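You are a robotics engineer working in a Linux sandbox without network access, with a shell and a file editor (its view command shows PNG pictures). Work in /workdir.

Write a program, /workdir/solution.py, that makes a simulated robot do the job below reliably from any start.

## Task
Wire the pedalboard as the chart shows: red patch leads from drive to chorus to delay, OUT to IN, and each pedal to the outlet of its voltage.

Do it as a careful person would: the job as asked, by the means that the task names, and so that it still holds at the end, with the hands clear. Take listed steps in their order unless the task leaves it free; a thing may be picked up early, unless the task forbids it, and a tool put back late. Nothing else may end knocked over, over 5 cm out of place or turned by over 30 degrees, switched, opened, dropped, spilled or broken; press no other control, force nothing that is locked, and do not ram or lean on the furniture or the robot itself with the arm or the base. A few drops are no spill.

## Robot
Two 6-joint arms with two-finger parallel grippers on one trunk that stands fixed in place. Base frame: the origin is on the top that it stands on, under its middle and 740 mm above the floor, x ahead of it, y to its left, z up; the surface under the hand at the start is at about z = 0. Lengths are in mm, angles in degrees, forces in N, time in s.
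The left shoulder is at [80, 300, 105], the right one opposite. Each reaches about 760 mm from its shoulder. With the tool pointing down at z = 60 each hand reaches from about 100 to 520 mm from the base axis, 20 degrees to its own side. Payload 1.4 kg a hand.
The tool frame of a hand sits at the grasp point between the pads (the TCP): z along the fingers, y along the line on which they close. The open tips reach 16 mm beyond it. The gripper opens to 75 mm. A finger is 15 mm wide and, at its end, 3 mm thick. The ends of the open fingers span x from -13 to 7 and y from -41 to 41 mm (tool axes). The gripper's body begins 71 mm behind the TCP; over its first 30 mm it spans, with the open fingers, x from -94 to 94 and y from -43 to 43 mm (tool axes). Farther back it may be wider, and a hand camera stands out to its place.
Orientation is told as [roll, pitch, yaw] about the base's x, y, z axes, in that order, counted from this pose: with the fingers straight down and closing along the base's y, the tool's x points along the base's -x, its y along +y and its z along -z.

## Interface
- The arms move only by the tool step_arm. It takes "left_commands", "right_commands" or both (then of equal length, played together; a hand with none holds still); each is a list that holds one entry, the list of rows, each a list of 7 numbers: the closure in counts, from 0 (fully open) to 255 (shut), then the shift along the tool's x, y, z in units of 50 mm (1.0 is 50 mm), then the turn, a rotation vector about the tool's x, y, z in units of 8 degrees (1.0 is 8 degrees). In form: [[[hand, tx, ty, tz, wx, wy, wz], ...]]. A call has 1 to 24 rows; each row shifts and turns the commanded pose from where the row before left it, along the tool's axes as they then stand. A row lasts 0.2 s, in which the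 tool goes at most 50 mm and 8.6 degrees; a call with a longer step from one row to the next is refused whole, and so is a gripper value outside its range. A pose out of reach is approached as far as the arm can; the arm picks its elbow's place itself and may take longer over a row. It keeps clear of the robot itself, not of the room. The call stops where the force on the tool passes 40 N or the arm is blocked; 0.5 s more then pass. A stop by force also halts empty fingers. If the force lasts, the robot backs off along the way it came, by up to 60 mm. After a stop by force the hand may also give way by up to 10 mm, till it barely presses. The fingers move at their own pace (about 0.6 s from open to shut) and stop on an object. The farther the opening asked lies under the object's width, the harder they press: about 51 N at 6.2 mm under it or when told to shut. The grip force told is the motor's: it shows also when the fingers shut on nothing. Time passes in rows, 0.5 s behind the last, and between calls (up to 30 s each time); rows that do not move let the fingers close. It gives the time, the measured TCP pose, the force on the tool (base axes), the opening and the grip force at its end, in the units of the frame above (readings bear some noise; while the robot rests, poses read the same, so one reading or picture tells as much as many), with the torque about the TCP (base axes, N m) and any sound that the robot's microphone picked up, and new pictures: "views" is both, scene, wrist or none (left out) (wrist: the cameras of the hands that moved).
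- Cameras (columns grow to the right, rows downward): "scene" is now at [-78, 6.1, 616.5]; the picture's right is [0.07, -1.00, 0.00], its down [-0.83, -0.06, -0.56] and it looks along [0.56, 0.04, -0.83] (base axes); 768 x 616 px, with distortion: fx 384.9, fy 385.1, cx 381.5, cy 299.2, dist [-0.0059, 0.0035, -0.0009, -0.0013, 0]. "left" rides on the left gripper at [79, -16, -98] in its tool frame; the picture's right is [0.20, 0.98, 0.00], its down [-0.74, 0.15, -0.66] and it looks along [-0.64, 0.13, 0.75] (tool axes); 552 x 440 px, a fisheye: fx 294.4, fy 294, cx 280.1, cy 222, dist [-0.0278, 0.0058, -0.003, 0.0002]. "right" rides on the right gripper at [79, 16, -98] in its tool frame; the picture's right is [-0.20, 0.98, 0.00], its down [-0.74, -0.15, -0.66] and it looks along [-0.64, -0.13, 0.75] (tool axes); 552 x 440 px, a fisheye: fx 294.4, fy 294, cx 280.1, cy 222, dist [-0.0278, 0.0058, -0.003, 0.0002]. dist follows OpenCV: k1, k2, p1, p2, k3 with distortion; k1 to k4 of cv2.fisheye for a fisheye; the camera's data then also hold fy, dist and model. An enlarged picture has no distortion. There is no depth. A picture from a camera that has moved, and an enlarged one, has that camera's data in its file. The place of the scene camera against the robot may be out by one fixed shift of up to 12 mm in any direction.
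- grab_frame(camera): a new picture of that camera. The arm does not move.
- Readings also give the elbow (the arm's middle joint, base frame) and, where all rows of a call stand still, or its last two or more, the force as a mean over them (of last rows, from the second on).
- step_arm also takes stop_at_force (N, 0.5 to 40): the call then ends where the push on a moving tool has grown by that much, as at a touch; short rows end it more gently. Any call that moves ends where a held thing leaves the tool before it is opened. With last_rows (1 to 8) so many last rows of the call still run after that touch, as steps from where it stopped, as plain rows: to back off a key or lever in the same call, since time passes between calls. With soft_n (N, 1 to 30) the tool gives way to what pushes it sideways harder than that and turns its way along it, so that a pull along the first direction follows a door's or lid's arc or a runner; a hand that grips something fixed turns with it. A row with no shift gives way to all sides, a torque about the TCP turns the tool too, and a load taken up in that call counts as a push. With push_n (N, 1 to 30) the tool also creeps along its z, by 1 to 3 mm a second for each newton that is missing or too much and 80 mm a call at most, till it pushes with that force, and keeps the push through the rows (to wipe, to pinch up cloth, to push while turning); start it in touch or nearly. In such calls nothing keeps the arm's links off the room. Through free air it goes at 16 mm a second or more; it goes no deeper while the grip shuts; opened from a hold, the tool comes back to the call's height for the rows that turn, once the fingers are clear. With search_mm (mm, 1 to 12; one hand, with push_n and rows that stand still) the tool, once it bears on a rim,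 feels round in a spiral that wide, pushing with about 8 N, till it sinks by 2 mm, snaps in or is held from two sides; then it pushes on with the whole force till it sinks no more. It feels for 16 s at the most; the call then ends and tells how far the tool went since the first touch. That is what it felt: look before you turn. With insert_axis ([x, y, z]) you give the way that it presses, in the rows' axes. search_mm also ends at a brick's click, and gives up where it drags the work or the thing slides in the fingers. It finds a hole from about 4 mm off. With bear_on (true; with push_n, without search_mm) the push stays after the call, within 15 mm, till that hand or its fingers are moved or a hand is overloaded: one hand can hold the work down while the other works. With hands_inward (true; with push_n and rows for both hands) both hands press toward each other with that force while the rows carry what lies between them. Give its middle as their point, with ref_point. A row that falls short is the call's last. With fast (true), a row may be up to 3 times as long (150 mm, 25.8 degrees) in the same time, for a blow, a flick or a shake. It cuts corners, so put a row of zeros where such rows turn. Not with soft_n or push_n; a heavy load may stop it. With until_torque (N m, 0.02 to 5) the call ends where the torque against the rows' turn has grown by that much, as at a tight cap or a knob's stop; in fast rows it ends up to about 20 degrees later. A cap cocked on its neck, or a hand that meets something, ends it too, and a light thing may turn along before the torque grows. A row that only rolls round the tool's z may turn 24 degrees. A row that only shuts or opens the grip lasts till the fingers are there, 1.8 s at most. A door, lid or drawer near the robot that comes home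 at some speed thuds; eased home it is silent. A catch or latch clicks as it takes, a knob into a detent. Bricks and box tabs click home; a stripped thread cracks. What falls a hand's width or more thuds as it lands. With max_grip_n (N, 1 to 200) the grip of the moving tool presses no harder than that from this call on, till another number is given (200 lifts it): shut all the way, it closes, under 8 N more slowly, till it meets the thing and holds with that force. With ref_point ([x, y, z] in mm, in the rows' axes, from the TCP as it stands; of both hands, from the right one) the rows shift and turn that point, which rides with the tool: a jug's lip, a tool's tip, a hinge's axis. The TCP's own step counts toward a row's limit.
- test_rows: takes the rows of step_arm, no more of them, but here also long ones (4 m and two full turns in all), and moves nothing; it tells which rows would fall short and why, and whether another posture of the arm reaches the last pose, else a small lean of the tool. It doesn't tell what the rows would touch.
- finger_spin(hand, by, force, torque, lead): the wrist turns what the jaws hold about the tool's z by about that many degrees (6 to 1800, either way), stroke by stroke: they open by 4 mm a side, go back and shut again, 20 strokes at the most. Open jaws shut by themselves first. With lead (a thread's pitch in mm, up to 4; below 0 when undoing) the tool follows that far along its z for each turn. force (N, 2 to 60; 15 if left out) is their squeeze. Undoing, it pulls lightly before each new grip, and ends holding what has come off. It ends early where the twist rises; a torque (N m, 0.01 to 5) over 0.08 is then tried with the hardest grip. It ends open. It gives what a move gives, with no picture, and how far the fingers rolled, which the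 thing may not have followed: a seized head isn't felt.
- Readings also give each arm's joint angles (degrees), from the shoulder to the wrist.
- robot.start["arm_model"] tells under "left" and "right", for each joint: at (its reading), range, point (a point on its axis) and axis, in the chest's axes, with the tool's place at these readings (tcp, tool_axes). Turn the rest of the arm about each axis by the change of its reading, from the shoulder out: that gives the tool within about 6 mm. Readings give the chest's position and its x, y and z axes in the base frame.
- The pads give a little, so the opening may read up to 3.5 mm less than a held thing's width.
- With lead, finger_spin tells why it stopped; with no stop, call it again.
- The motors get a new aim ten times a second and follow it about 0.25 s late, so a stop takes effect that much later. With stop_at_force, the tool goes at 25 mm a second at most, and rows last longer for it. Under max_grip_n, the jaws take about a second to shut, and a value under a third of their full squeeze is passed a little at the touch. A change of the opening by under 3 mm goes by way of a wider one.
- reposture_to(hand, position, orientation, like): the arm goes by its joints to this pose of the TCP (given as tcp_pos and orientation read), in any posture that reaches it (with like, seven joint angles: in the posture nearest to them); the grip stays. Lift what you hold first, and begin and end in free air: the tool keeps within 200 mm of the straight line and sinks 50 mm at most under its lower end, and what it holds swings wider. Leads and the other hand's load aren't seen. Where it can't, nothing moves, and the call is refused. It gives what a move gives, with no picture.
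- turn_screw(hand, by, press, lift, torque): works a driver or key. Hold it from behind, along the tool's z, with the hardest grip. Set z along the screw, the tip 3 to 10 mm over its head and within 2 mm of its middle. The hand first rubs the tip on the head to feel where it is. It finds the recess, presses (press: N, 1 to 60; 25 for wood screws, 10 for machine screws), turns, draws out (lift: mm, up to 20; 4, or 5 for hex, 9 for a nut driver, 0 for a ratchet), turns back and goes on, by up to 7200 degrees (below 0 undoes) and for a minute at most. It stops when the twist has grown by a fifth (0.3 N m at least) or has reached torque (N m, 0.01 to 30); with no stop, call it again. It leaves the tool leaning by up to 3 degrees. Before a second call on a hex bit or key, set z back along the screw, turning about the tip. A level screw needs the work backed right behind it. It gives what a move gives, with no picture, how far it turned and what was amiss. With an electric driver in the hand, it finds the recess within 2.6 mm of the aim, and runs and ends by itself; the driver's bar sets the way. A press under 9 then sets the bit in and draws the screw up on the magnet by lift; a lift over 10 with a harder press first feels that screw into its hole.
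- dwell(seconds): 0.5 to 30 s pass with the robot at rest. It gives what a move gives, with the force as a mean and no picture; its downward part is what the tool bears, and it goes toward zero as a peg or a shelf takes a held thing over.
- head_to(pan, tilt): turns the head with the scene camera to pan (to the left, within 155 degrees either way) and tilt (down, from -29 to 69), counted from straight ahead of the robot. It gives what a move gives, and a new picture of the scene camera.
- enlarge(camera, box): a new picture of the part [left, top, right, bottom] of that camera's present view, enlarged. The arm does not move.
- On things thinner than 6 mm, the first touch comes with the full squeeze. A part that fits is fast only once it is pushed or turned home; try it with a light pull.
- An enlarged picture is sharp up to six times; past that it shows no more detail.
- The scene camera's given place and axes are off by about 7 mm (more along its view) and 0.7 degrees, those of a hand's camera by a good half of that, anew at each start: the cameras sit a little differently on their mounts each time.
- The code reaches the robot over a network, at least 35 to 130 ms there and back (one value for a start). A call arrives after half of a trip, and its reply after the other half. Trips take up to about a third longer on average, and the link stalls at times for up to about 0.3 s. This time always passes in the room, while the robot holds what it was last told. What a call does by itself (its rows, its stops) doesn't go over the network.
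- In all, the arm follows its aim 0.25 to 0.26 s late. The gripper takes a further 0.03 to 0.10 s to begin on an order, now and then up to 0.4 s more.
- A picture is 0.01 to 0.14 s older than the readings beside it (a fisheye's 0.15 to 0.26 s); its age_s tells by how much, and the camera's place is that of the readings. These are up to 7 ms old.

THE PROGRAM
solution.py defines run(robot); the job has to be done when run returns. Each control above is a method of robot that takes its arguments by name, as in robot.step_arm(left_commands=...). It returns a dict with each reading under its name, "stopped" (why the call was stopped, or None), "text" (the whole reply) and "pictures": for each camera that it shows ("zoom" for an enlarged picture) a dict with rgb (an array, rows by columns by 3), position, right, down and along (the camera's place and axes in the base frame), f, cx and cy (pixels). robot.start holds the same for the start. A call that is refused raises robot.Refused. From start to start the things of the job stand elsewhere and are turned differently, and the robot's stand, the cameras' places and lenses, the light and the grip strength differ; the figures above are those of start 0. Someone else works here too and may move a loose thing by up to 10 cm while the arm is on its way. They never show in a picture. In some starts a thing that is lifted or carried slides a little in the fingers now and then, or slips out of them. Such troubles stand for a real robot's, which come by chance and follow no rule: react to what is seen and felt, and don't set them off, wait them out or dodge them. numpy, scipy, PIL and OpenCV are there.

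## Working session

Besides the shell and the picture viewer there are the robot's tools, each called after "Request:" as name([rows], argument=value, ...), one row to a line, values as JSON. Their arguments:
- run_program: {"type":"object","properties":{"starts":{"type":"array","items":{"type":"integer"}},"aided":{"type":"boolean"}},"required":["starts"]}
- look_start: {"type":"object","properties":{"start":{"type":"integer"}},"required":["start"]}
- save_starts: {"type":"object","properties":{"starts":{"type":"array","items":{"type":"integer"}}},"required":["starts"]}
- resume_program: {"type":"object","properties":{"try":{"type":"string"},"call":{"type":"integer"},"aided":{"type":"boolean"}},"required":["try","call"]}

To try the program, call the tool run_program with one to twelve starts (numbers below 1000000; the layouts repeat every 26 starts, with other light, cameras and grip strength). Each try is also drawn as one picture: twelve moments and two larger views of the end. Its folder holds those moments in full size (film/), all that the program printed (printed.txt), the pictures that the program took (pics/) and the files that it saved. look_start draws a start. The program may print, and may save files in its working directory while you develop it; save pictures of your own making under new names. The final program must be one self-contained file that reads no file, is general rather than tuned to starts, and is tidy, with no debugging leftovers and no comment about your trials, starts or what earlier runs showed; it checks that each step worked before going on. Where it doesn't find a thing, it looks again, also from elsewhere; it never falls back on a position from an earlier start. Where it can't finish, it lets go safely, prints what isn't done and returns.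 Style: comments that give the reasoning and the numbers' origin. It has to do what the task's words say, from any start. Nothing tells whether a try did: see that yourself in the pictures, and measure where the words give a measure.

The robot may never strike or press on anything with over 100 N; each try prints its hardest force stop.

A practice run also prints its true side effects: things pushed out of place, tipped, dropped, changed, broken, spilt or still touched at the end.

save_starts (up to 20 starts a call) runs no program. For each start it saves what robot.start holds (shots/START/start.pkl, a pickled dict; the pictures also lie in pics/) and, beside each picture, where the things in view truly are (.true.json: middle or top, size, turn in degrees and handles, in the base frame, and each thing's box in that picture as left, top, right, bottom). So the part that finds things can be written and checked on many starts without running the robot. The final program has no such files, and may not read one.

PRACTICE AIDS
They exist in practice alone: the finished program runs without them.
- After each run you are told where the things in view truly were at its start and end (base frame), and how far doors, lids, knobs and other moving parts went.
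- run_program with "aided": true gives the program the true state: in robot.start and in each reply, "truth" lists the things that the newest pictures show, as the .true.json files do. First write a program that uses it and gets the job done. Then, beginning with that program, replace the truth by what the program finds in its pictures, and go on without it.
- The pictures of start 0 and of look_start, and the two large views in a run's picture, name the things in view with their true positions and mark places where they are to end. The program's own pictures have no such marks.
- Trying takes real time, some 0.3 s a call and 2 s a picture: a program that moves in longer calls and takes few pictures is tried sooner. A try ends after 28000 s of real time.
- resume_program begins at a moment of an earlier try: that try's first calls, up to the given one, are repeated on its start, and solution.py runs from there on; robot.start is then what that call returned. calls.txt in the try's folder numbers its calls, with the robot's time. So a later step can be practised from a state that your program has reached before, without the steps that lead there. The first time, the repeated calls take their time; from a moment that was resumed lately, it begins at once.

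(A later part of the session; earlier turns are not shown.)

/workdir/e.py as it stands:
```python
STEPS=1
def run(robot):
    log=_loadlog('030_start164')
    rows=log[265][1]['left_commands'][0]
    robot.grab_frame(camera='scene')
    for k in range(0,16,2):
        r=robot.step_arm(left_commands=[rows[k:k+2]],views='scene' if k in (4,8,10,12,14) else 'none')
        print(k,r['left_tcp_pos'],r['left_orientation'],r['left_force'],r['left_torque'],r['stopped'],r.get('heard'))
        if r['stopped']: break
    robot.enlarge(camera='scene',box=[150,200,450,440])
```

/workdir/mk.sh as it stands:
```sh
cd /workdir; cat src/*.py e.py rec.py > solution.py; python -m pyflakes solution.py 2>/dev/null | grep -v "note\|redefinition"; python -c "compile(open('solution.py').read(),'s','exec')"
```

View /workdir/v/a.png

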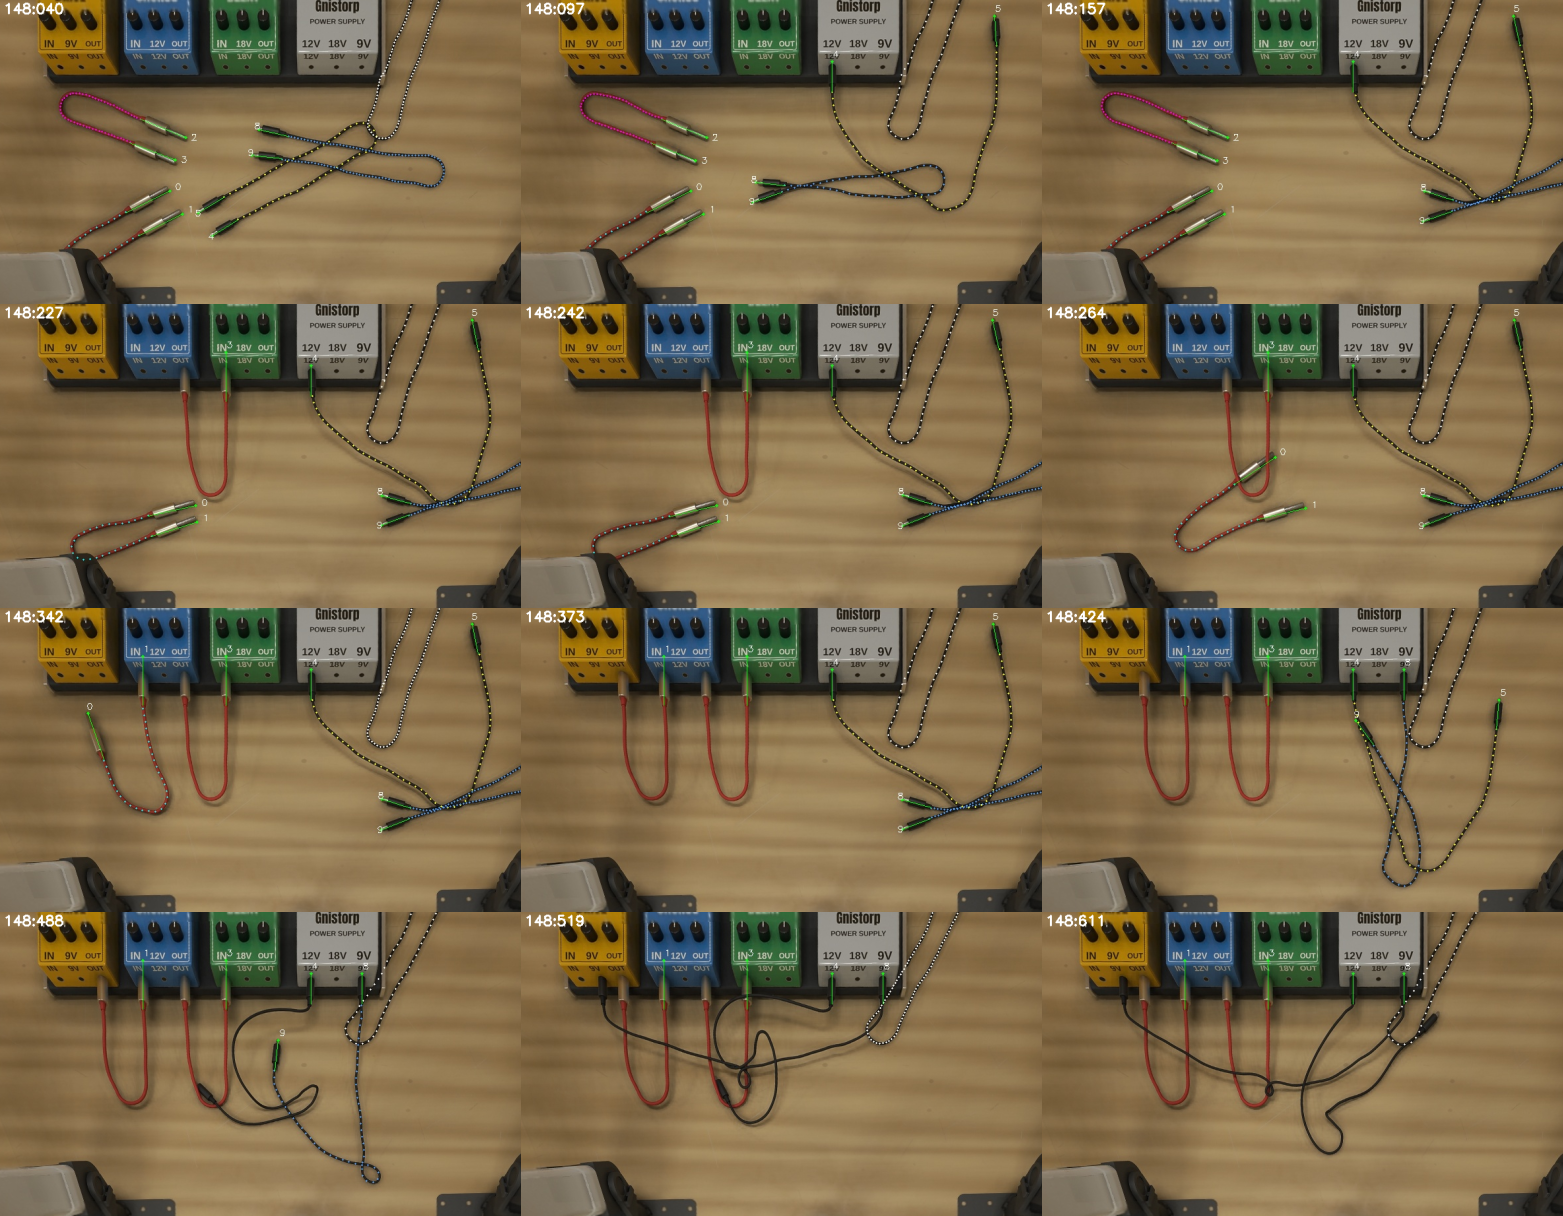

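```bash
cd /workdir && cp -r src src_old7 2>/dev/null; echo "STEPS=50" > e.py && sh mk.sh; wc -l src/*.py; cat src/30_arm.py
```

```text
   132 src/10_view.py
   166 src/20_board.py
   280 src/30_arm.py
   148 src/40_plug.py
   305 src/50_table.py
   221 src/60_bench.py
   388 src/70_hand.py
   291 src/80_plan.py
   323 src/90_job.py
  2254 total
# ---------------------------------------------------------------------------------------------
# The arms
# ---------------------------------------------------------------------------------------------
JOINTS = [0, 1, 3, 4, 5, 6]                       # the third of the seven readings is no joint
UPRIGHT = np.array([0, 0, 0, 0, 90, 0.0])
DOWN = np.diag([-1.0, 1.0, -1.0])                 # the tool's axes at orientation [0, 0, 0]
OPEN = 75.0
STIFFNESS = np.array([80, 80, 80, 10, 10, 10.0])  # N m per radian: read torque against the joints' lag
# Balls round the fingers, the gripper and its camera (x, y, z in tool axes, radius). With the
# shapes in Arm.room they are fitted to what test_rows tells of the robot's body, to within 10 mm.
PLINTH = 91.0                                     # the robot's foot reaches this far ahead
HULL = np.array([(0, 0, -31, 39), (-47, 0, -88, 65), (85, 0, -99, 22.0)])


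class Setback(Exception):
    """A step didn't work. The hand lets go safely, and the job goes on from a fresh look."""


def tool_pose(p, yaw=0.0, pitch=0.0, roll=0.0):
    """The tool heading along yaw, its fingers pitched that way, and rolled about that heading."""
    return Pose(about(Z, yaw) @ about(X, roll) @ about(Y, -pitch) @ DOWN, p)


class Chain:
    """An arm's kinematics from robot.start["arm_model"], in the base frame: a swing about the
    upright, three pitch joints, and a wrist whose last two axes meet."""

    def __init__(self, start, side):
        model, chest = start["arm_model"][side], np.array(start["chest position"])
        self.rest, self.limits = np.array(model["at"])[JOINTS], np.array(model["range"])[JOINTS]
        self.points, self.axes = np.array(model["point"])[JOINTS] + chest, unit(np.array(model["axis"])[JOINTS])
        self.tool = Pose(np.array(model["tool_axes"]).T, model["tcp"] + chest)
        # Stretched upright, the arm lies in one plane with all axes along the base's. That rids
        # the model of its rounding, so that the closed solution below is exact.
        tool, axes, points = self.frames(UPRIGHT)
        points[:, 1] = tool.p[1] = points[0, 1]
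        self.rest, self.axes, self.points, self.tool = UPRIGHT, np.round(axes), points, Pose(np.round(tool.R), tool.p)
        wrist = np.r_[points[5, :2], points[4, 2]]
        self.wrist = self.tool.inv()(wrist)
        self.links = np.diff([*points[:4], wrist], axis=0) @ [1, 0, 1j]          # as complex numbers in that plane
        self.limits[2, 0] = np.angle(self.links[2] / self.links[1], deg=True) + 10      # never quite straight

    def frames(self, q):
        """The tool's pose, and each joint's axis and a point on it."""
        R, t, axes, points = np.eye(3), np.zeros(3), [], []
        for axis, point, step in zip(self.axes, self.points, turn(self.axes * (q - self.rest)[:, None])):
            axes.append(R @ axis)
            points.append(R @ point + t)
            t, R = t + R @ (point - step @ point), R @ step
        return Pose(R, t) @ self.tool, np.array(axes), np.array(points)

    def pose(self, q):
        return self.frames(q)[0]

    def solve(self, goal):
        """Joint angles for a pose, or for a stack of poses. Too far off, the arm points that way."""
        foot, upper, fore, hand = self.links
        x, y, z = np.moveaxis(goal.R @ self.wrist + goal.p - self.points[0], -1, 0)
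        swing = np.arctan2(y, x)
        R = about(Z, -np.degrees(swing)) @ goal.R @ self.tool.R.T
        pitch = np.arctan2(R[..., 0, 2], R[..., 2, 2]) % (2 * np.pi)
        span = np.hypot(x, y) + 1j * z - foot - hand * np.exp(-1j * pitch)
        bend = (abs(span) ** 2 - abs(upper) ** 2 - abs(fore) ** 2) / (2 * abs(upper * fore))
        elbow = np.arccos(np.clip(bend, -1, 1)) + np.angle(fore / upper)
        shoulder = np.angle((upper + fore * np.exp(-1j * elbow)) / span)
        q = np.stack([swing, shoulder, elbow, pitch - shoulder - elbow, -np.arcsin(R[..., 1, 2].clip(-1, 1)),
                      np.arctan2(R[..., 1, 0], R[..., 1, 1])], -1)
        return UPRIGHT + np.degrees(q) * self.axes.sum(1)

    def slack(self, q):
        """Degrees left to the nearest joint limit."""
        return np.minimum(q - self.limits[:, 0], self.limits[:, 1] - q).min(-1)


class Arm:
    """One arm, moved in the board's frame.

    The readings are those of the motors, so the true pose is modelled as the read joints plus an
    offset each, on a base that stands a little off; every sight of the board refines both.
    Friction lets each joint rest up to `lag` degrees behind its command, so commands lead by
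    that much in the direction of travel."""

    def __init__(self, robot, side):
        self.robot, self.side, self.base, self.other = robot, side, Pose(), None
        self.chain = Chain(robot.start, side)
        self.lag = np.array([0.35, 0.82, 0.87, 0.6, 0.58, 0.5])        # both refined by every free move
        self.bias = np.array([0, -0.25, -0.08, -0.1, 0, 0])
        self.errors = np.zeros(9)                 # six joint offsets, then the base's shift
        self.sights = []
        self.opening, self.holding, self.parked, self.adrift = OPEN, False, False, False
        self.take(robot.start)
        self.restart()
        self.lens = View(robot.start["pictures"][side])
        self.mount = self.read.inv() @ self.lens.told

    def restart(self):
        self.command, self.aim = self.read, self.q
        self.lead = self.load = self.trim = np.zeros(6)

    def take(self, reply):
        """Note a reply's readings. Joints come from the pose, which is told more finely."""
        get = lambda name: np.array(reply[f"{self.side}_{name}"], float)
        self.read = Pose(Rotation.from_euler("xyz", get("orientation"), degrees=True).as_matrix() @ DOWN,
                         get("tcp_pos"))
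        self.q = self.chain.solve(self.read)
        self.gap, self.squeeze = float(get("finger_gap")), float(get("finger_force"))
        self.force = self.base.R @ get("force")
        self.reply = reply

    def pose_at(self, q, errors=None):
        errors = self.errors if errors is None else errors
        return self.base @ self.chain.pose(q + errors[:6]).shifted(errors[6:])

    @property
    def pose(self):
        return self.pose_at(self.q)

    def joints_for(self, pose):
        """The readings at which the tool truly has this pose."""
        return self.chain.solve((self.base.inv() @ pose).shifted(-self.errors[6:])) - self.errors[:6]

    def room(self, pose):
        """How far the hand is from the head's post, the shoulders and the plinth."""
        tool = self.base.inv() @ pose
        x, y, z = np.moveaxis(HULL[:, :3] @ np.swapaxes(tool.R, -1, -2) + tool.p[..., None, :], -1, 0)
        shoulder = np.hypot(np.hypot(x - 76, np.abs(y) - 300), np.maximum(z - 104, 0))
        return (np.min([np.hypot(x, y) - 21, shoulder - 56, np.maximum(x - PLINTH, z - 62)], 0) - HULL[:, 3]).min(-1)

    def slack(self, pose):
        """Degrees left to the nearest joint limit; room to the robot's body counts in the same way."""
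        return np.minimum(self.chain.slack(self.joints_for(pose)), self.room(pose) / 2 + 6)

    def clears(self, tools):
        """Does the robot find no fault with going through these poses, from above the first?"""
        goals = [self.command] + [self.chain.pose(self.joints_for(tool)) for tool in (tools[0].shifted(50 * Z), *tools)]
        steps = [a.inv() @ b for a, b in zip(goals, goals[1:])]
        rows = [[0, *map(float, step.p / 50), *map(float, turn_of(step.R) / 8)] for step in steps]
        text = self.robot.test_rows(**{self.side + "_commands": [rows]})["text"]
        if "fall short" in text: print("   test", text)
        return "robot's body" not in text

    def learn(self, camera):
        """Refit the errors to all true camera poses seen so far (each good to 1 mm, 0.4 degrees)."""
        self.sights.append((self.q, self.base.inv() @ camera))
        self.refit()

    def refit(self):
        prior = np.array([1, 1, 1, 2, 2, 3, 12, 12, 3.0])

        def misses(errors):
            return np.concatenate([(self.pose_at(q, errors) @ self.mount).minus(self.base @ seen)
                                   / [1, 1, 1, 0.4, 0.4, 0.4] for q, seen in self.sights] + [errors / prior])
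        self.errors = least_squares(misses, self.errors, loss="soft_l1", max_nfev=8).x

    def rows_to(self, goal):
        """Rows that take the command to a base-frame pose, within a row's 50 mm and 8.6 degrees."""
        step = self.command.inv() @ goal
        spin = turn_of(step.R)
        n = int(max(1, np.ceil(np.linalg.norm(step.p) / 49), np.ceil(np.linalg.norm(spin) / 8.5)))
        self.command = goal
        return [[self.closure(), *(turn(spin * k / n).T @ step.p / n / 50), *(spin / n / 8)] for k in range(n)]

    def closure(self):
        return round(255 * (1 - self.opening / OPEN))

    def still(self, n):
        return [[self.closure(), 0, 0, 0, 0, 0, 0]] * n

    def play(self, rows):
        """Run rows, 24 to a call. Returns why the arm stopped early, or None."""
        self.heard = ""
        for k in range(0, len(rows), 24):
            part = [[float(x) for x in row] for row in rows[k:k + 24]]
            reply = self.robot.step_arm(**{self.side + "_commands": [part]})
            self.take(reply)
            self.heard += str(reply.get("heard", ""))
            if reply["stopped"]:
                for arm in (self, self.other):    # a stop leaves both commands about where the arms are
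                    arm.take(reply)
                    arm.restart()
                self.adrift = True
                return reply["stopped"]
            if "out of reach" in reply["text"]:
                print("   short:", [l for l in reply["text"].split("\n") if "out of reach" in l])
                self.reset_command()
                return "out of reach"
        return None

    def reset_command(self):
        """Rows add up, so a stop or a row that fell short leaves the command off by an unknown
        amount, which grows with the way travelled. Set it anew, to where the arm is."""
        position, orientation, joints = (self.reply[f"{self.side}_{name}"]
                                         for name in ("tcp_pos", "orientation", "joint angles"))
        self.restart()
        try:
            self.take(self.robot.reposture_to(hand=self.side, position=position, orientation=orientation, like=joints))
            self.adrift = False
        except self.robot.Refused as e:
            print("   refused", e)
            self.adrift = True

    def give(self, q, force, point):
        """How far (degrees) the soft joints give when the tool pushes with `force` at `point`."""
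        pose, axes, points = self.chain.frames(q)
        return np.degrees(np.cross(axes, pose(point) - points) @ (self.base.R.T @ force) / 1000 / STIFFNESS)

    def rows_through(self, *goals, speed=35.0, push=None):
        """Rows through poses in straight lines, at `speed` mm a row.
        push: a force and its point (tool axes) that the tool is to exert at the end."""
        path = [self.aim]
        if np.linalg.norm(goals[-1].p - self.pose_at(self.aim).p) > 50:
            self.trim = np.zeros(6)
        least = min(14, self.room(self.pose_at(self.aim)), self.room(goals[-1])) - 1

        def kept_off(pose):                       # the way bends round the robot's body, which is behind it
            return next((p for p in (pose.shifted(d * X) for d in range(0, 150, 3)) if self.room(p) > least), pose)

        for goal in map(kept_off, goals):
            q0, p0 = path[-1], self.pose_at(path[-1]).p
            q1 = self.joints_for(goal)
            if self.chain.slack(q1) < 0:
                raise Setback(f"the {self.side} arm can't reach")
            n = int(max(1, np.ceil(np.linalg.norm(goal.p - p0) / speed), np.ceil(np.abs(q1 - q0).max() / 7)))
            for t in np.arange(1, n + 1) / n:     # turning as the joints would keeps within their limits
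                blend = q0 + t * (q1 - q0)
                q = self.joints_for(kept_off(Pose(self.pose_at(blend).R, p0 + t * (goal.p - p0))))
                path.append(blend if self.chain.slack(q) < 1 else q)
        load = np.zeros(6) if push is None else self.give(path[-1], *push)
        path += [path[-1]] * int(np.abs(load - self.load).max() / 4 + 2 - len(path))
        rows = []
        for before, q, part in zip(path, path[1:], np.linspace(self.load, load, len(path))[1:]):
            self.lead = np.where(np.abs(q - before) > 0.04, np.sign(q - before), self.lead)
            command = np.clip(q + part + self.lead * self.lag + self.bias + self.trim, *(self.chain.limits + [0.7, -0.7]).T)
            rows += self.rows_to(self.chain.pose(command))
        self.aim, self.load, self.parked = path[-1], load, False
        return rows

    def move(self, *goals, speed=35.0, rest=1, free=True):
        """Go through poses and rest for some rows. Where a free move ends tells of the friction."""
        first = self.q
        stopped = self.play(self.rows_through(*goals, speed=speed) + self.still(rest))
        if free and rest and not stopped:
            miss = ((self.aim - first) * self.lead > 0.5) * np.clip(self.aim - self.q, -0.3, 0.3)
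            self.lag += 0.15 * miss * self.lead
            self.bias += 0.25 * miss
        return stopped

    def creep(self, goal, speed=12.0):
        """A short move that starts from where the joints have really come to rest. The friction is
        the same a few millimetres on, so this ends much nearer its goal than a long move does."""
        lag = self.chain.solve(self.command) - self.q - self.load
        self.aim, self.trim = self.q, np.clip(lag - self.lead * self.lag - self.bias, -1.5, 1.5)
        return self.move(goal, speed=speed, free=False)

    def grip(self, opening):
        self.opening = opening
        self.play(self.still(2))

    def park(self):
        """Up and back over the arm's own base, where it hides nothing from the scene camera."""
        if not self.parked:
            out = 1 if self.side == "left" else -1
            self.move(self.base @ tool_pose([310, 330 * out, 260], 7 * out, 35), speed=48, rest=0)
            self.parked = True
        if self.adrift:
            self.reset_command()

    def view(self):
        """The hand camera's picture, with the pose that the arm's model gives it."""
        view = View(self.robot.grab_frame(camera=self.side)["pictures"][self.side])
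        view.pose = self.pose @ self.mount
        return view

    def zoom(self, points):
        """An enlarged picture of these points, with the pose that the arm's model gives it."""
        self.lens.pose = self.pose @ self.mount
        px = self.lens.pixels(points)
        return enlarged(self.robot, self.side, self.lens, (px.min(0) + px.max(0)) / 2, max(110, np.ptp(px, axis=0).max() + 50))
```

```bash
cd /workdir && cat src/70_hand.py
```

```text
# ---------------------------------------------------------------------------------------------
# What a hand does with a plug or a cable
# ---------------------------------------------------------------------------------------------
HOVER = 24.0                                      # fingertips over the table for a close look: 10 above a plug
CARRY = 70.0                                      # a carried plug's height: the fingers clear plugged ones by 17
LIFT = 50.0                                       # the least by which an arm must be able to rise from a grip
HANG = BARREL.cable + 2 * BARREL.length - BARREL.grips[0]      # a power lead, from the fingertips to its other tip
TOP = HANG + 100                                  # held this high, it hangs clear of the knobs
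DRAG = 40.0                                       # its tip is drawn this far over the table, to stop its swing and aim it
FLEX = 0.3                                        # mm that the readings run ahead for each newton of push
FINGER = 22.5                                     # a finger leaning 20 degrees meets a box this far ahead of CORNER


def fingers_at(point, yaw, pitch):
    """The tool's pose with its fingertips' corners at this point."""
    return tool_pose(point, yaw, pitch) @ Pose(p=-CORNER)


def grip_on(kind, s, pitch, reverse=False):
    """A lying plug's pose in tool axes, with the fingertips on the table s mm behind its tip."""
    return fingers_at(np.zeros(3), 180 * reverse, pitch).inv() @ plug_pose([s, 0, kind.radius], 0)


def opening_for(radius):
    return 2 * radius + 10                        # 5 mm a side: twice the error after a close look


def raised(pose, z):
    return Pose(pose.R, pose.p * [1, 1, 0] + z * Z)


def above(arm, tool, z):
    """The pose raised to this height, or as far as the arm reaches there."""
    return next((raised(tool, h) for h in np.arange(z, tool.p[2], -10) if arm.slack(raised(tool, h)) > 1), tool)


def go(arm, *goals, **options):
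    """A move through free air."""
    stopped = arm.move(*goals, **options)
    miss = goals[-1].minus(arm.pose)
    if stopped and (stopped != "out of reach" or np.linalg.norm(miss[:3]) > 8):
        raise Setback(f"the {arm.side} arm was stopped ({stopped})")
    if np.linalg.norm(miss[:3]) > 20 or np.linalg.norm(miss[3:]) > 8:
        arm.move(arm.pose, free=False)            # give way, or it would spring off once it lets go
        raise Setback(f"the {arm.side} arm was held back")


def come_over(arm, tool):
    """Bring the empty hand to just above a pose, from well above the knobs."""
    go(arm, above(arm, tool, 125), tool.shifted(HOVER * Z), speed=45, rest=2)


def come_down(arm, tool, *heights):
    """Lower the fingers by short steps to these heights over a pose on the table. Aimed 1 mm into
    the table, the soft joints rest them on it with a few newtons."""
    for height in heights:
        if arm.creep(tool.shifted(height * Z)):
            raise Setback(f"the {arm.side} arm was stopped on its way down")
        print("   down", height, arm.pose.minus(tool.shifted(height * Z)), arm.force)


def check_hold(arm, radius):
    """The pads give, so the opening reads up to 3 mm under the width of what they hold."""
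    if not -3.2 < arm.gap - 2 * radius < 0.5:
        raise Setback(f"the {arm.side} hand holds {arm.gap:.1f} mm instead of {2 * radius:.1f}")


def enclose(arm, tool, kind):
    """Bring the fingers down round a lying plug. Returns whether they got there, rather than onto it.
    They close to just over its width while they are still above any cable on the table, and so
    sweep none in. If they press already, there is a cable on the plug."""
    come_down(arm, tool, HOVER - 5, HOVER - 8, 6.5)
    arm.holding = True
    arm.grip(2 * kind.radius + 1)
    print("   round", arm.gap, arm.squeeze)
    if arm.squeeze > 7:
        raise Setback(f"there is more than the {kind.name} plug between the fingers")
    come_down(arm, tool, -1)
    return arm.pose.p[2] - tool.p[2] < 5.5


def grasp(arm, kind):
    arm.holding = True
    arm.grip(0)
    check_hold(arm, kind.radius)


def pinch(arm, kind):
    """Take a cable lightly, with the fingers asked to go 2 mm under its width: the full squeeze
    would press it into the pads."""
    arm.holding = True
    arm.grip(2 * kind.cable_radius - 2)
    print("   pinch", arm.gap, arm.squeeze)
    if arm.squeeze < 3.5 or arm.gap > 2 * kind.cable_radius + 0.8:
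        raise Setback(f"the {arm.side} hand doesn't feel one {kind.name} cable")


def close_look(arm, kind, guess, sigma, wider=None):
    """The plug's pose in an enlarged picture of the hand camera. Clear outlines score over 0.5.
    wider: the spread for a second search, as a plug that rests on cables can lie askew."""
    view = arm.zoom(guess([0 * X, -kind.length * X]))
    plug, strength = fit_plug(view, kind, guess, sigma, arm.pose, arm.gap)
    if wider and strength < 0.45:
        other, better = fit_plug(view, kind, guess, wider, arm.pose, arm.gap)
        print("   wider", round(strength, 2), round(better, 2))
        if better > max(0.4, strength + 0.08):
            plug, strength = other, better
    print("   fit", round(strength, 2), guess.R.T @ (plug(-kind.back * X) - guess(-kind.back * X)), guess.R.T @ plug.minus(guess)[3:])
    note("fit", view=view.pose, kind=kind.name, guess=guess, plug=plug, tool=arm.pose, gap=arm.gap, sigma=sigma)
    if strength < 0.3:
        raise Setback(f"the {kind.name} plug isn't where it should be")
    return plug


def find_cable(arm, kind, tool):
    """How far to the side of the fingertips' place a cable lies. Red and black are both dark in
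    green; the best line of a cable's width counts, the nearer the better."""
    centre, step, r = tool(CORNER) + kind.cable_radius * Z, 0.4, kind.cable_radius
    view = arm.zoom(centre + np.outer([-20, 20], tool.R[:, 1]))
    offsets, best = np.arange(-40, 41) * step, (0.35, None)
    for angle in range(-24, 25, 8):
        aside = about(Z, angle) @ tool.R[:, 1]
        green = np.nan_to_num(view.sample(grid(centre, aside, np.cross(Z, aside), 16, 7, step))[..., 1])
        dark = ramp(green / (np.percentile(green, 80) + 1), 0.75, 0.45).mean(0)
        band = np.convolve(dark, np.abs(offsets) < r, "same") * step / (2 * r)
        flanks = np.interp(offsets + np.array([[-2 * r - 1], [2 * r + 1]]), offsets, band)
        score = band - 0.3 * flanks.sum(0) - (offsets / 22) ** 2 - (angle / 80) ** 2
        if score.max() > best[0]:
            best = score.max(), offsets[score.argmax()] * aside
    print("   cable at", best)
    if best[1] is None:
        raise Setback(f"the {kind.name} cable isn't where it should be")
    return best[1]


def let_go(arm):
    """Open just enough and rise straight up."""
    arm.grip(min(arm.gap + 9, OPEN) if arm.holding else arm.opening)
    arm.holding = False
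    tool = arm.pose
    arm.move(above(arm, tool, tool.p[2] + 20), above(arm, tool, max(tool.p[2] + 25, 120)), speed=30, rest=0)


def tilted(kind, plug, rise):
    """A plug's pose, turned about its middle to point this many degrees upwards."""
    ahead = (kind.pin + kind.body / 2) * X
    R = about(Z, heading(plug.R[:, 0])) @ about(Y, -rise)
    return Pose(R, plug(-ahead) + R @ ahead)


def pick(bench, arm, end, held, height):
    """Take a lying plug and lift it to a height. Its cable may hold its tail up, and the hand then
    leans with it as far as it can. Returns its pose in tool axes, as near to `held` as that allows."""
    kind, plug, opening = end.kind, end.seen.pose, arm.opening
    come_over(arm, plug @ held.inv())
    for again in (True, False):
        plug = close_look(arm, kind, plug, [5, 5, 2.5, 2, 6], [8, 8, 6, 10, 16])
        rise = np.degrees(np.arcsin(plug.R[2, 0]))
        rise *= abs(rise) > 7                     # less is the fit's own error
        plug = tilted(kind, plug, rise)
        tools = [tilted(kind, plug, share * rise) @ held.inv() for share in (1, 0.7, 0.4, 0)]
        tool = next((t for t in tools if arm.slack(t) > 2 and bench.room(t, arm.opening) > 1), tools[-1])
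        end.stirred = end.mate.stirred = True
        if rise:
            print("   tilted", rise, tool.minus(tools[0]))
            go(arm, tool.shifted((HOVER + 5) * Z), speed=15)
        if enclose(arm, tool, kind) or not again:
            break
        arm.grip(opening)
        go(arm, arm.pose.shifted(15 * Z), tool.shifted(HOVER * Z), speed=15, rest=2)
    grasp(arm, kind)
    # Near the board it may lie under the deck or a plugged plug, so draw it out low first.
    x, y, _ = plug([0 * X, -kind.length * X]).T
    out = tool.shifted([-max(0, x.max() + 48) * (np.abs(y).min() < BOARD[1][1] and x.min() < 0), 0, 5])
    go(arm, tool.shifted(3 * Z), out, above(arm, out, tool.p[2] + height), speed=22, rest=0)
    print("   gap", arm.gap)
    check_hold(arm, kind.radius)
    return tool.inv() @ plug


def lay(arm, end, held, spot, via=()):
    """Put the held plug down at a spot, without a drop."""
    tool = spot.pose @ held.inv()
    go(arm, *[plug @ held.inv() for plug in via], tool.shifted(LIFT * Z), speed=30, rest=0)
    check_hold(arm, end.kind.radius)
    arm.move(tool.shifted(10 * Z), tool, speed=15, free=False)
    end.places, end.laid = [spot], True
    let_go(arm)


def tow(arm, end, tool, goal):
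    """Pinch a lead's cable and draw it low over the table, so that the plug follows from under
    whatever lies on it. 15 mm clears other cables and plugs."""
    come_over(arm, tool)
    tool = tool.shifted(find_cable(arm, end.kind, tool))
    end.stirred = end.mate.stirred = True
    come_down(arm, tool, HOVER - 5, HOVER - 8, -1.5)
    pinch(arm, end.kind)
    go(arm, tool.shifted(15 * Z), goal.shifted((15 + tool(CORNER)[2]) * Z), goal.shifted(3 * Z), speed=16, free=False)
    print("   towed", arm.gap, arm.pose.minus(goal), arm.force)
    let_go(arm)


def aloft(arm, points, z):
    """The tool's poses with the fingertips this high over points. It heads away from the shoulder,
    and the higher it is the more it pitches up, as the arm's reach demands."""
    points = np.asarray(points, float)
    z = np.broadcast_to(z, points.shape[:-1])
    yaw = heading((points - arm.base(arm.chain.points[0])[:2]).T)
    return fingers_at(points @ [X, Y] + z[..., None] * Z, yaw, np.interp(z, (160, 290, TOP), (20, 45, 125)))


def glide(arm, point, z):
    """A move that starts and ends gently. It lasts for three swings of the hanging lead, and so adds next to none."""
    start, t = arm.pose_at(arm.aim)(CORNER), np.linspace(0, 1, 23)[1:]
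    way = start + np.outer(t - np.sin(2 * np.pi * t) / (2 * np.pi), [*point, z] - start)
    go(arm, *[aloft(arm, p[:2], p[2]) for p in way], speed=49, free=False)


def hoist(arm, end, point):
    """Raise the held plug over a point till its whole lead hangs free of all the others. A free
    lead bends the soft wrist by under 2 degrees; each newton of pull adds about one."""
    for z in np.linspace(130, HANG - 15, 12):
        tool = aloft(arm, point, z)
        go(arm, tool, speed=25, free=False)
        print("   up", round(z), tool.minus(arm.pose), arm.gap)
        if np.linalg.norm(tool.minus(arm.pose)[3:]) > 4:
            end.caught = end.mate.caught = True
            raise Setback(f"the {end.kind.name} lead is caught")
    glide(arm, point, TOP)
    check_hold(arm, end.kind.radius)


def heights_along(path):
    """How high the hand is at the evenly spaced points of a path (or paths) along which it lets a lead down."""
    length = np.linalg.norm(np.diff(path, axis=-2), axis=-1).sum(-1)[..., None]
    done = ramp(length * np.linspace(0, 1, path.shape[-2]), DRAG, length)
    return HANG - 15 - done * (HANG - 15 - CARRY)


def pay_out(arm, end, path):
    """Let the hanging lead down along a path. Its other plug comes to lie at the start, pointing away from it."""
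    heights = heights_along(path)
    glide(arm, path[0], TOP)
    glide(arm, path[0], heights[0])
    go(arm, *[aloft(arm, point, z) for point, z in zip(path[1:-1], heights[1:-1])], speed=22, rest=0)
    check_hold(arm, end.kind.radius)


def sink(arm):
    """Bring a hoisted plug straight down to where plugs are carried."""
    *point, height = arm.pose(CORNER)
    if height > 130:
        arm.move(*[aloft(arm, point, z) for z in np.linspace(height, 100, 8)], speed=25, free=False)


class Plugging:
    """A plug in the hand on its way into a socket, steered by the hand camera."""

    def __init__(self, bench, arm, end, socket, held):
        self.bench, self.arm, self.end, self.socket, self.held = bench, arm, end, socket, held
        self.kind, self.mouth = end.kind, Pose(p=SOCKETS[socket] + MOUTH)
        self.error = np.zeros(6)                  # the plug's true pose against the arm's model of it
        self.misjudged = np.zeros(3)              # where the camera shows the plug, against where it is

    def tool_at(self, depth, aside=np.zeros(3)):
        return self.mouth.shifted(depth * X + aside).nudged(-self.error) @ self.held.inv()

    def felt(self):
        """The tip's place against the socket's mouth, by the readings."""
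        return (self.arm.pose @ self.held).p + self.error[:3] - self.mouth.p

    def seen(self, learn=False):
        """The same by the camera, which also brings the error up to date."""
        arm, tool = self.arm, self.bench.sight(self.arm)
        if tool is None:
            raise Setback("the hand camera doesn't find the board where it was")
        if learn and np.linalg.norm(tool.p - arm.pose.p) < 8:
            arm.learn(tool @ arm.mount)
        self.error = (tool @ self.held).shifted(-self.misjudged).minus(arm.pose @ self.held)
        print("   tip", (tool @ self.held).minus(self.mouth), arm.force, arm.gap)
        return self.felt()

    def pushing(self, depth, force, speed, aside=np.zeros(3)):
        return self.arm.rows_through(self.tool_at(depth + FLEX * force, aside), speed=speed, push=(force * X, self.held.p))

    def look_at_grip(self):
        """See how the plug really sits in the fingers."""
        arm = self.arm
        check_hold(arm, self.kind.radius)
        self.held = arm.pose.inv() @ close_look(arm, self.kind, arm.pose @ self.held, [3.5, 0.8, 2, 4, 1.5])
        if -self.held.inv()(CORNER)[0] < 0.6 * self.kind.home + FINGER:       # from there it can be pushed on
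            raise Setback("the grip is too near the tip for the plug to go in")

    def approach(self, via, height):
        """Come down before the socket, once the board is seen to be still in its place."""
        arm, rise = self.arm, (height - SOCKET_Z) * Z
        depth = next((d for d in (-28, -22) if arm.room(self.tool_at(d, rise)) > 10), -16)
        go(arm, *[plug @ self.held.inv() for plug in via], self.tool_at(depth, rise), speed=30, rest=2)
        check_hold(arm, self.kind.radius)
        self.seen()
        go(arm, self.tool_at(-16), rest=2)

    def set_in(self):
        """Set the tip into the mouth; its chamfer finds the hole from 2 mm off. The push comes
        only then, as in free air the wrist would carry the tip upwards."""
        arm = self.arm
        self.look_at_grip()
        self.seen(learn=True)
        go(arm, self.tool_at(-13), self.tool_at(-9), speed=6, rest=2)
        self.seen()
        for step in range(5):
            depth = self.felt()[0]
            if depth > -3:                        # no room left to line up in
                go(arm, self.tool_at(-12), self.tool_at(-9), speed=6)
            arm.creep(self.tool_at(max(self.felt()[0] + 1.5, -6)), 6)
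            print("   before", self.felt())
            if np.linalg.norm(self.felt()[1:]) < 0.7 + 0.15 * step:
                break
        arm.creep(self.tool_at(3), 4)
        print("   touched", self.felt())
        arm.play(self.pushing(3.5, 2, 3) + arm.still(2))
        print("   entered", self.felt())

    def press(self):
        """Push till the plug snaps home. The aim sweeps ahead at a steady force, which keeps the
        wrist from bending and jamming the pin. Over 16 N the board would slide. Between the pushes
        the arm relaxes, which lets a tip on the rim slide in. Returns the depth that it gets to."""
        arm, kind, depth = self.arm, self.kind, self.felt()[0]
        self.end.socket, self.end.seen, self.end.home = self.socket, None, False
        for k, force in enumerate(kind.forces):
            stopped = arm.play(self.pushing(depth - 1, force, 4) + self.pushing(kind.home + 1, force, 2.2) + arm.still(1))
            heard = arm.heard
            print("   pushed", force, self.felt(), arm.force, arm.heard, stopped)
            arm.play(self.pushing(min(self.felt()[0] - FLEX * force, kind.home), 0, 4) + arm.still(1))
            depth = kind.home if "snap" in heard + arm.heard else self.seen()[0]
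            self.end.home = depth > kind.home - 0.7
            if self.end.home or depth < (0.5, 3.5, 3.5)[k]:
                break
        return depth

    def insert(self):
        """Bring the plug from before its socket into it, and let go."""
        for _ in range(3):
            self.set_in()
            depth = self.press()
            if depth >= 3.5:
                return let_go(self.arm)
            # The tip stands on the face, so whatever depth the camera showed was its own error,
            # which lies along its line of sight.
            self.end.socket = None
            ray = self.mouth.p - (self.arm.pose @ self.arm.mount).p
            self.misjudged = self.misjudged + np.clip(depth, -2.5, 2.5) * ray / ray[0]
            print("   on the rim", depth, self.misjudged)
            go(self.arm, self.tool_at(-16), speed=8, rest=2, free=False)
        raise Setback(f"the {self.kind.name} plug doesn't enter its socket")

    def take_again(self, depth):
        """Take hold of a plug that sits part of the way in its socket."""
        arm = self.arm
        arm.opening = opening_for(self.kind.radius)
        come_over(arm, self.tool_at(depth))
        self.seen()
        try:
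            plug = close_look(arm, self.kind, self.tool_at(depth) @ self.held, [4, 1, 1, 2, 2])
        except Setback:
            self.end.unplug()
            raise
        tool = plug @ self.held.inv()
        go(arm, tool.shifted(HOVER * Z), tool, speed=12)
        grasp(arm, self.kind)

    def pull_out(self):
        """Draw the plug straight out of its socket, and lift it."""
        arm, self.end.home = self.arm, False
        self.take_again(self.kind.home)
        for force in self.kind.forces:
            arm.play(self.pushing(self.felt()[0], -force, 4) + self.pushing(-6, -force, 2.5) + arm.still(1))
            print("   pulled", self.felt(), arm.force, arm.heard)
            if self.felt()[0] < -5:
                self.end.unplug()
                go(arm, self.tool_at(-28), self.tool_at(-28, (CARRY - SOCKET_Z) * Z), speed=15, free=False)
                return check_hold(arm, self.kind.radius)
        arm.move(arm.pose, free=False)
        let_go(arm)
        raise Setback(f"the {self.kind.name} plug doesn't come out")
```

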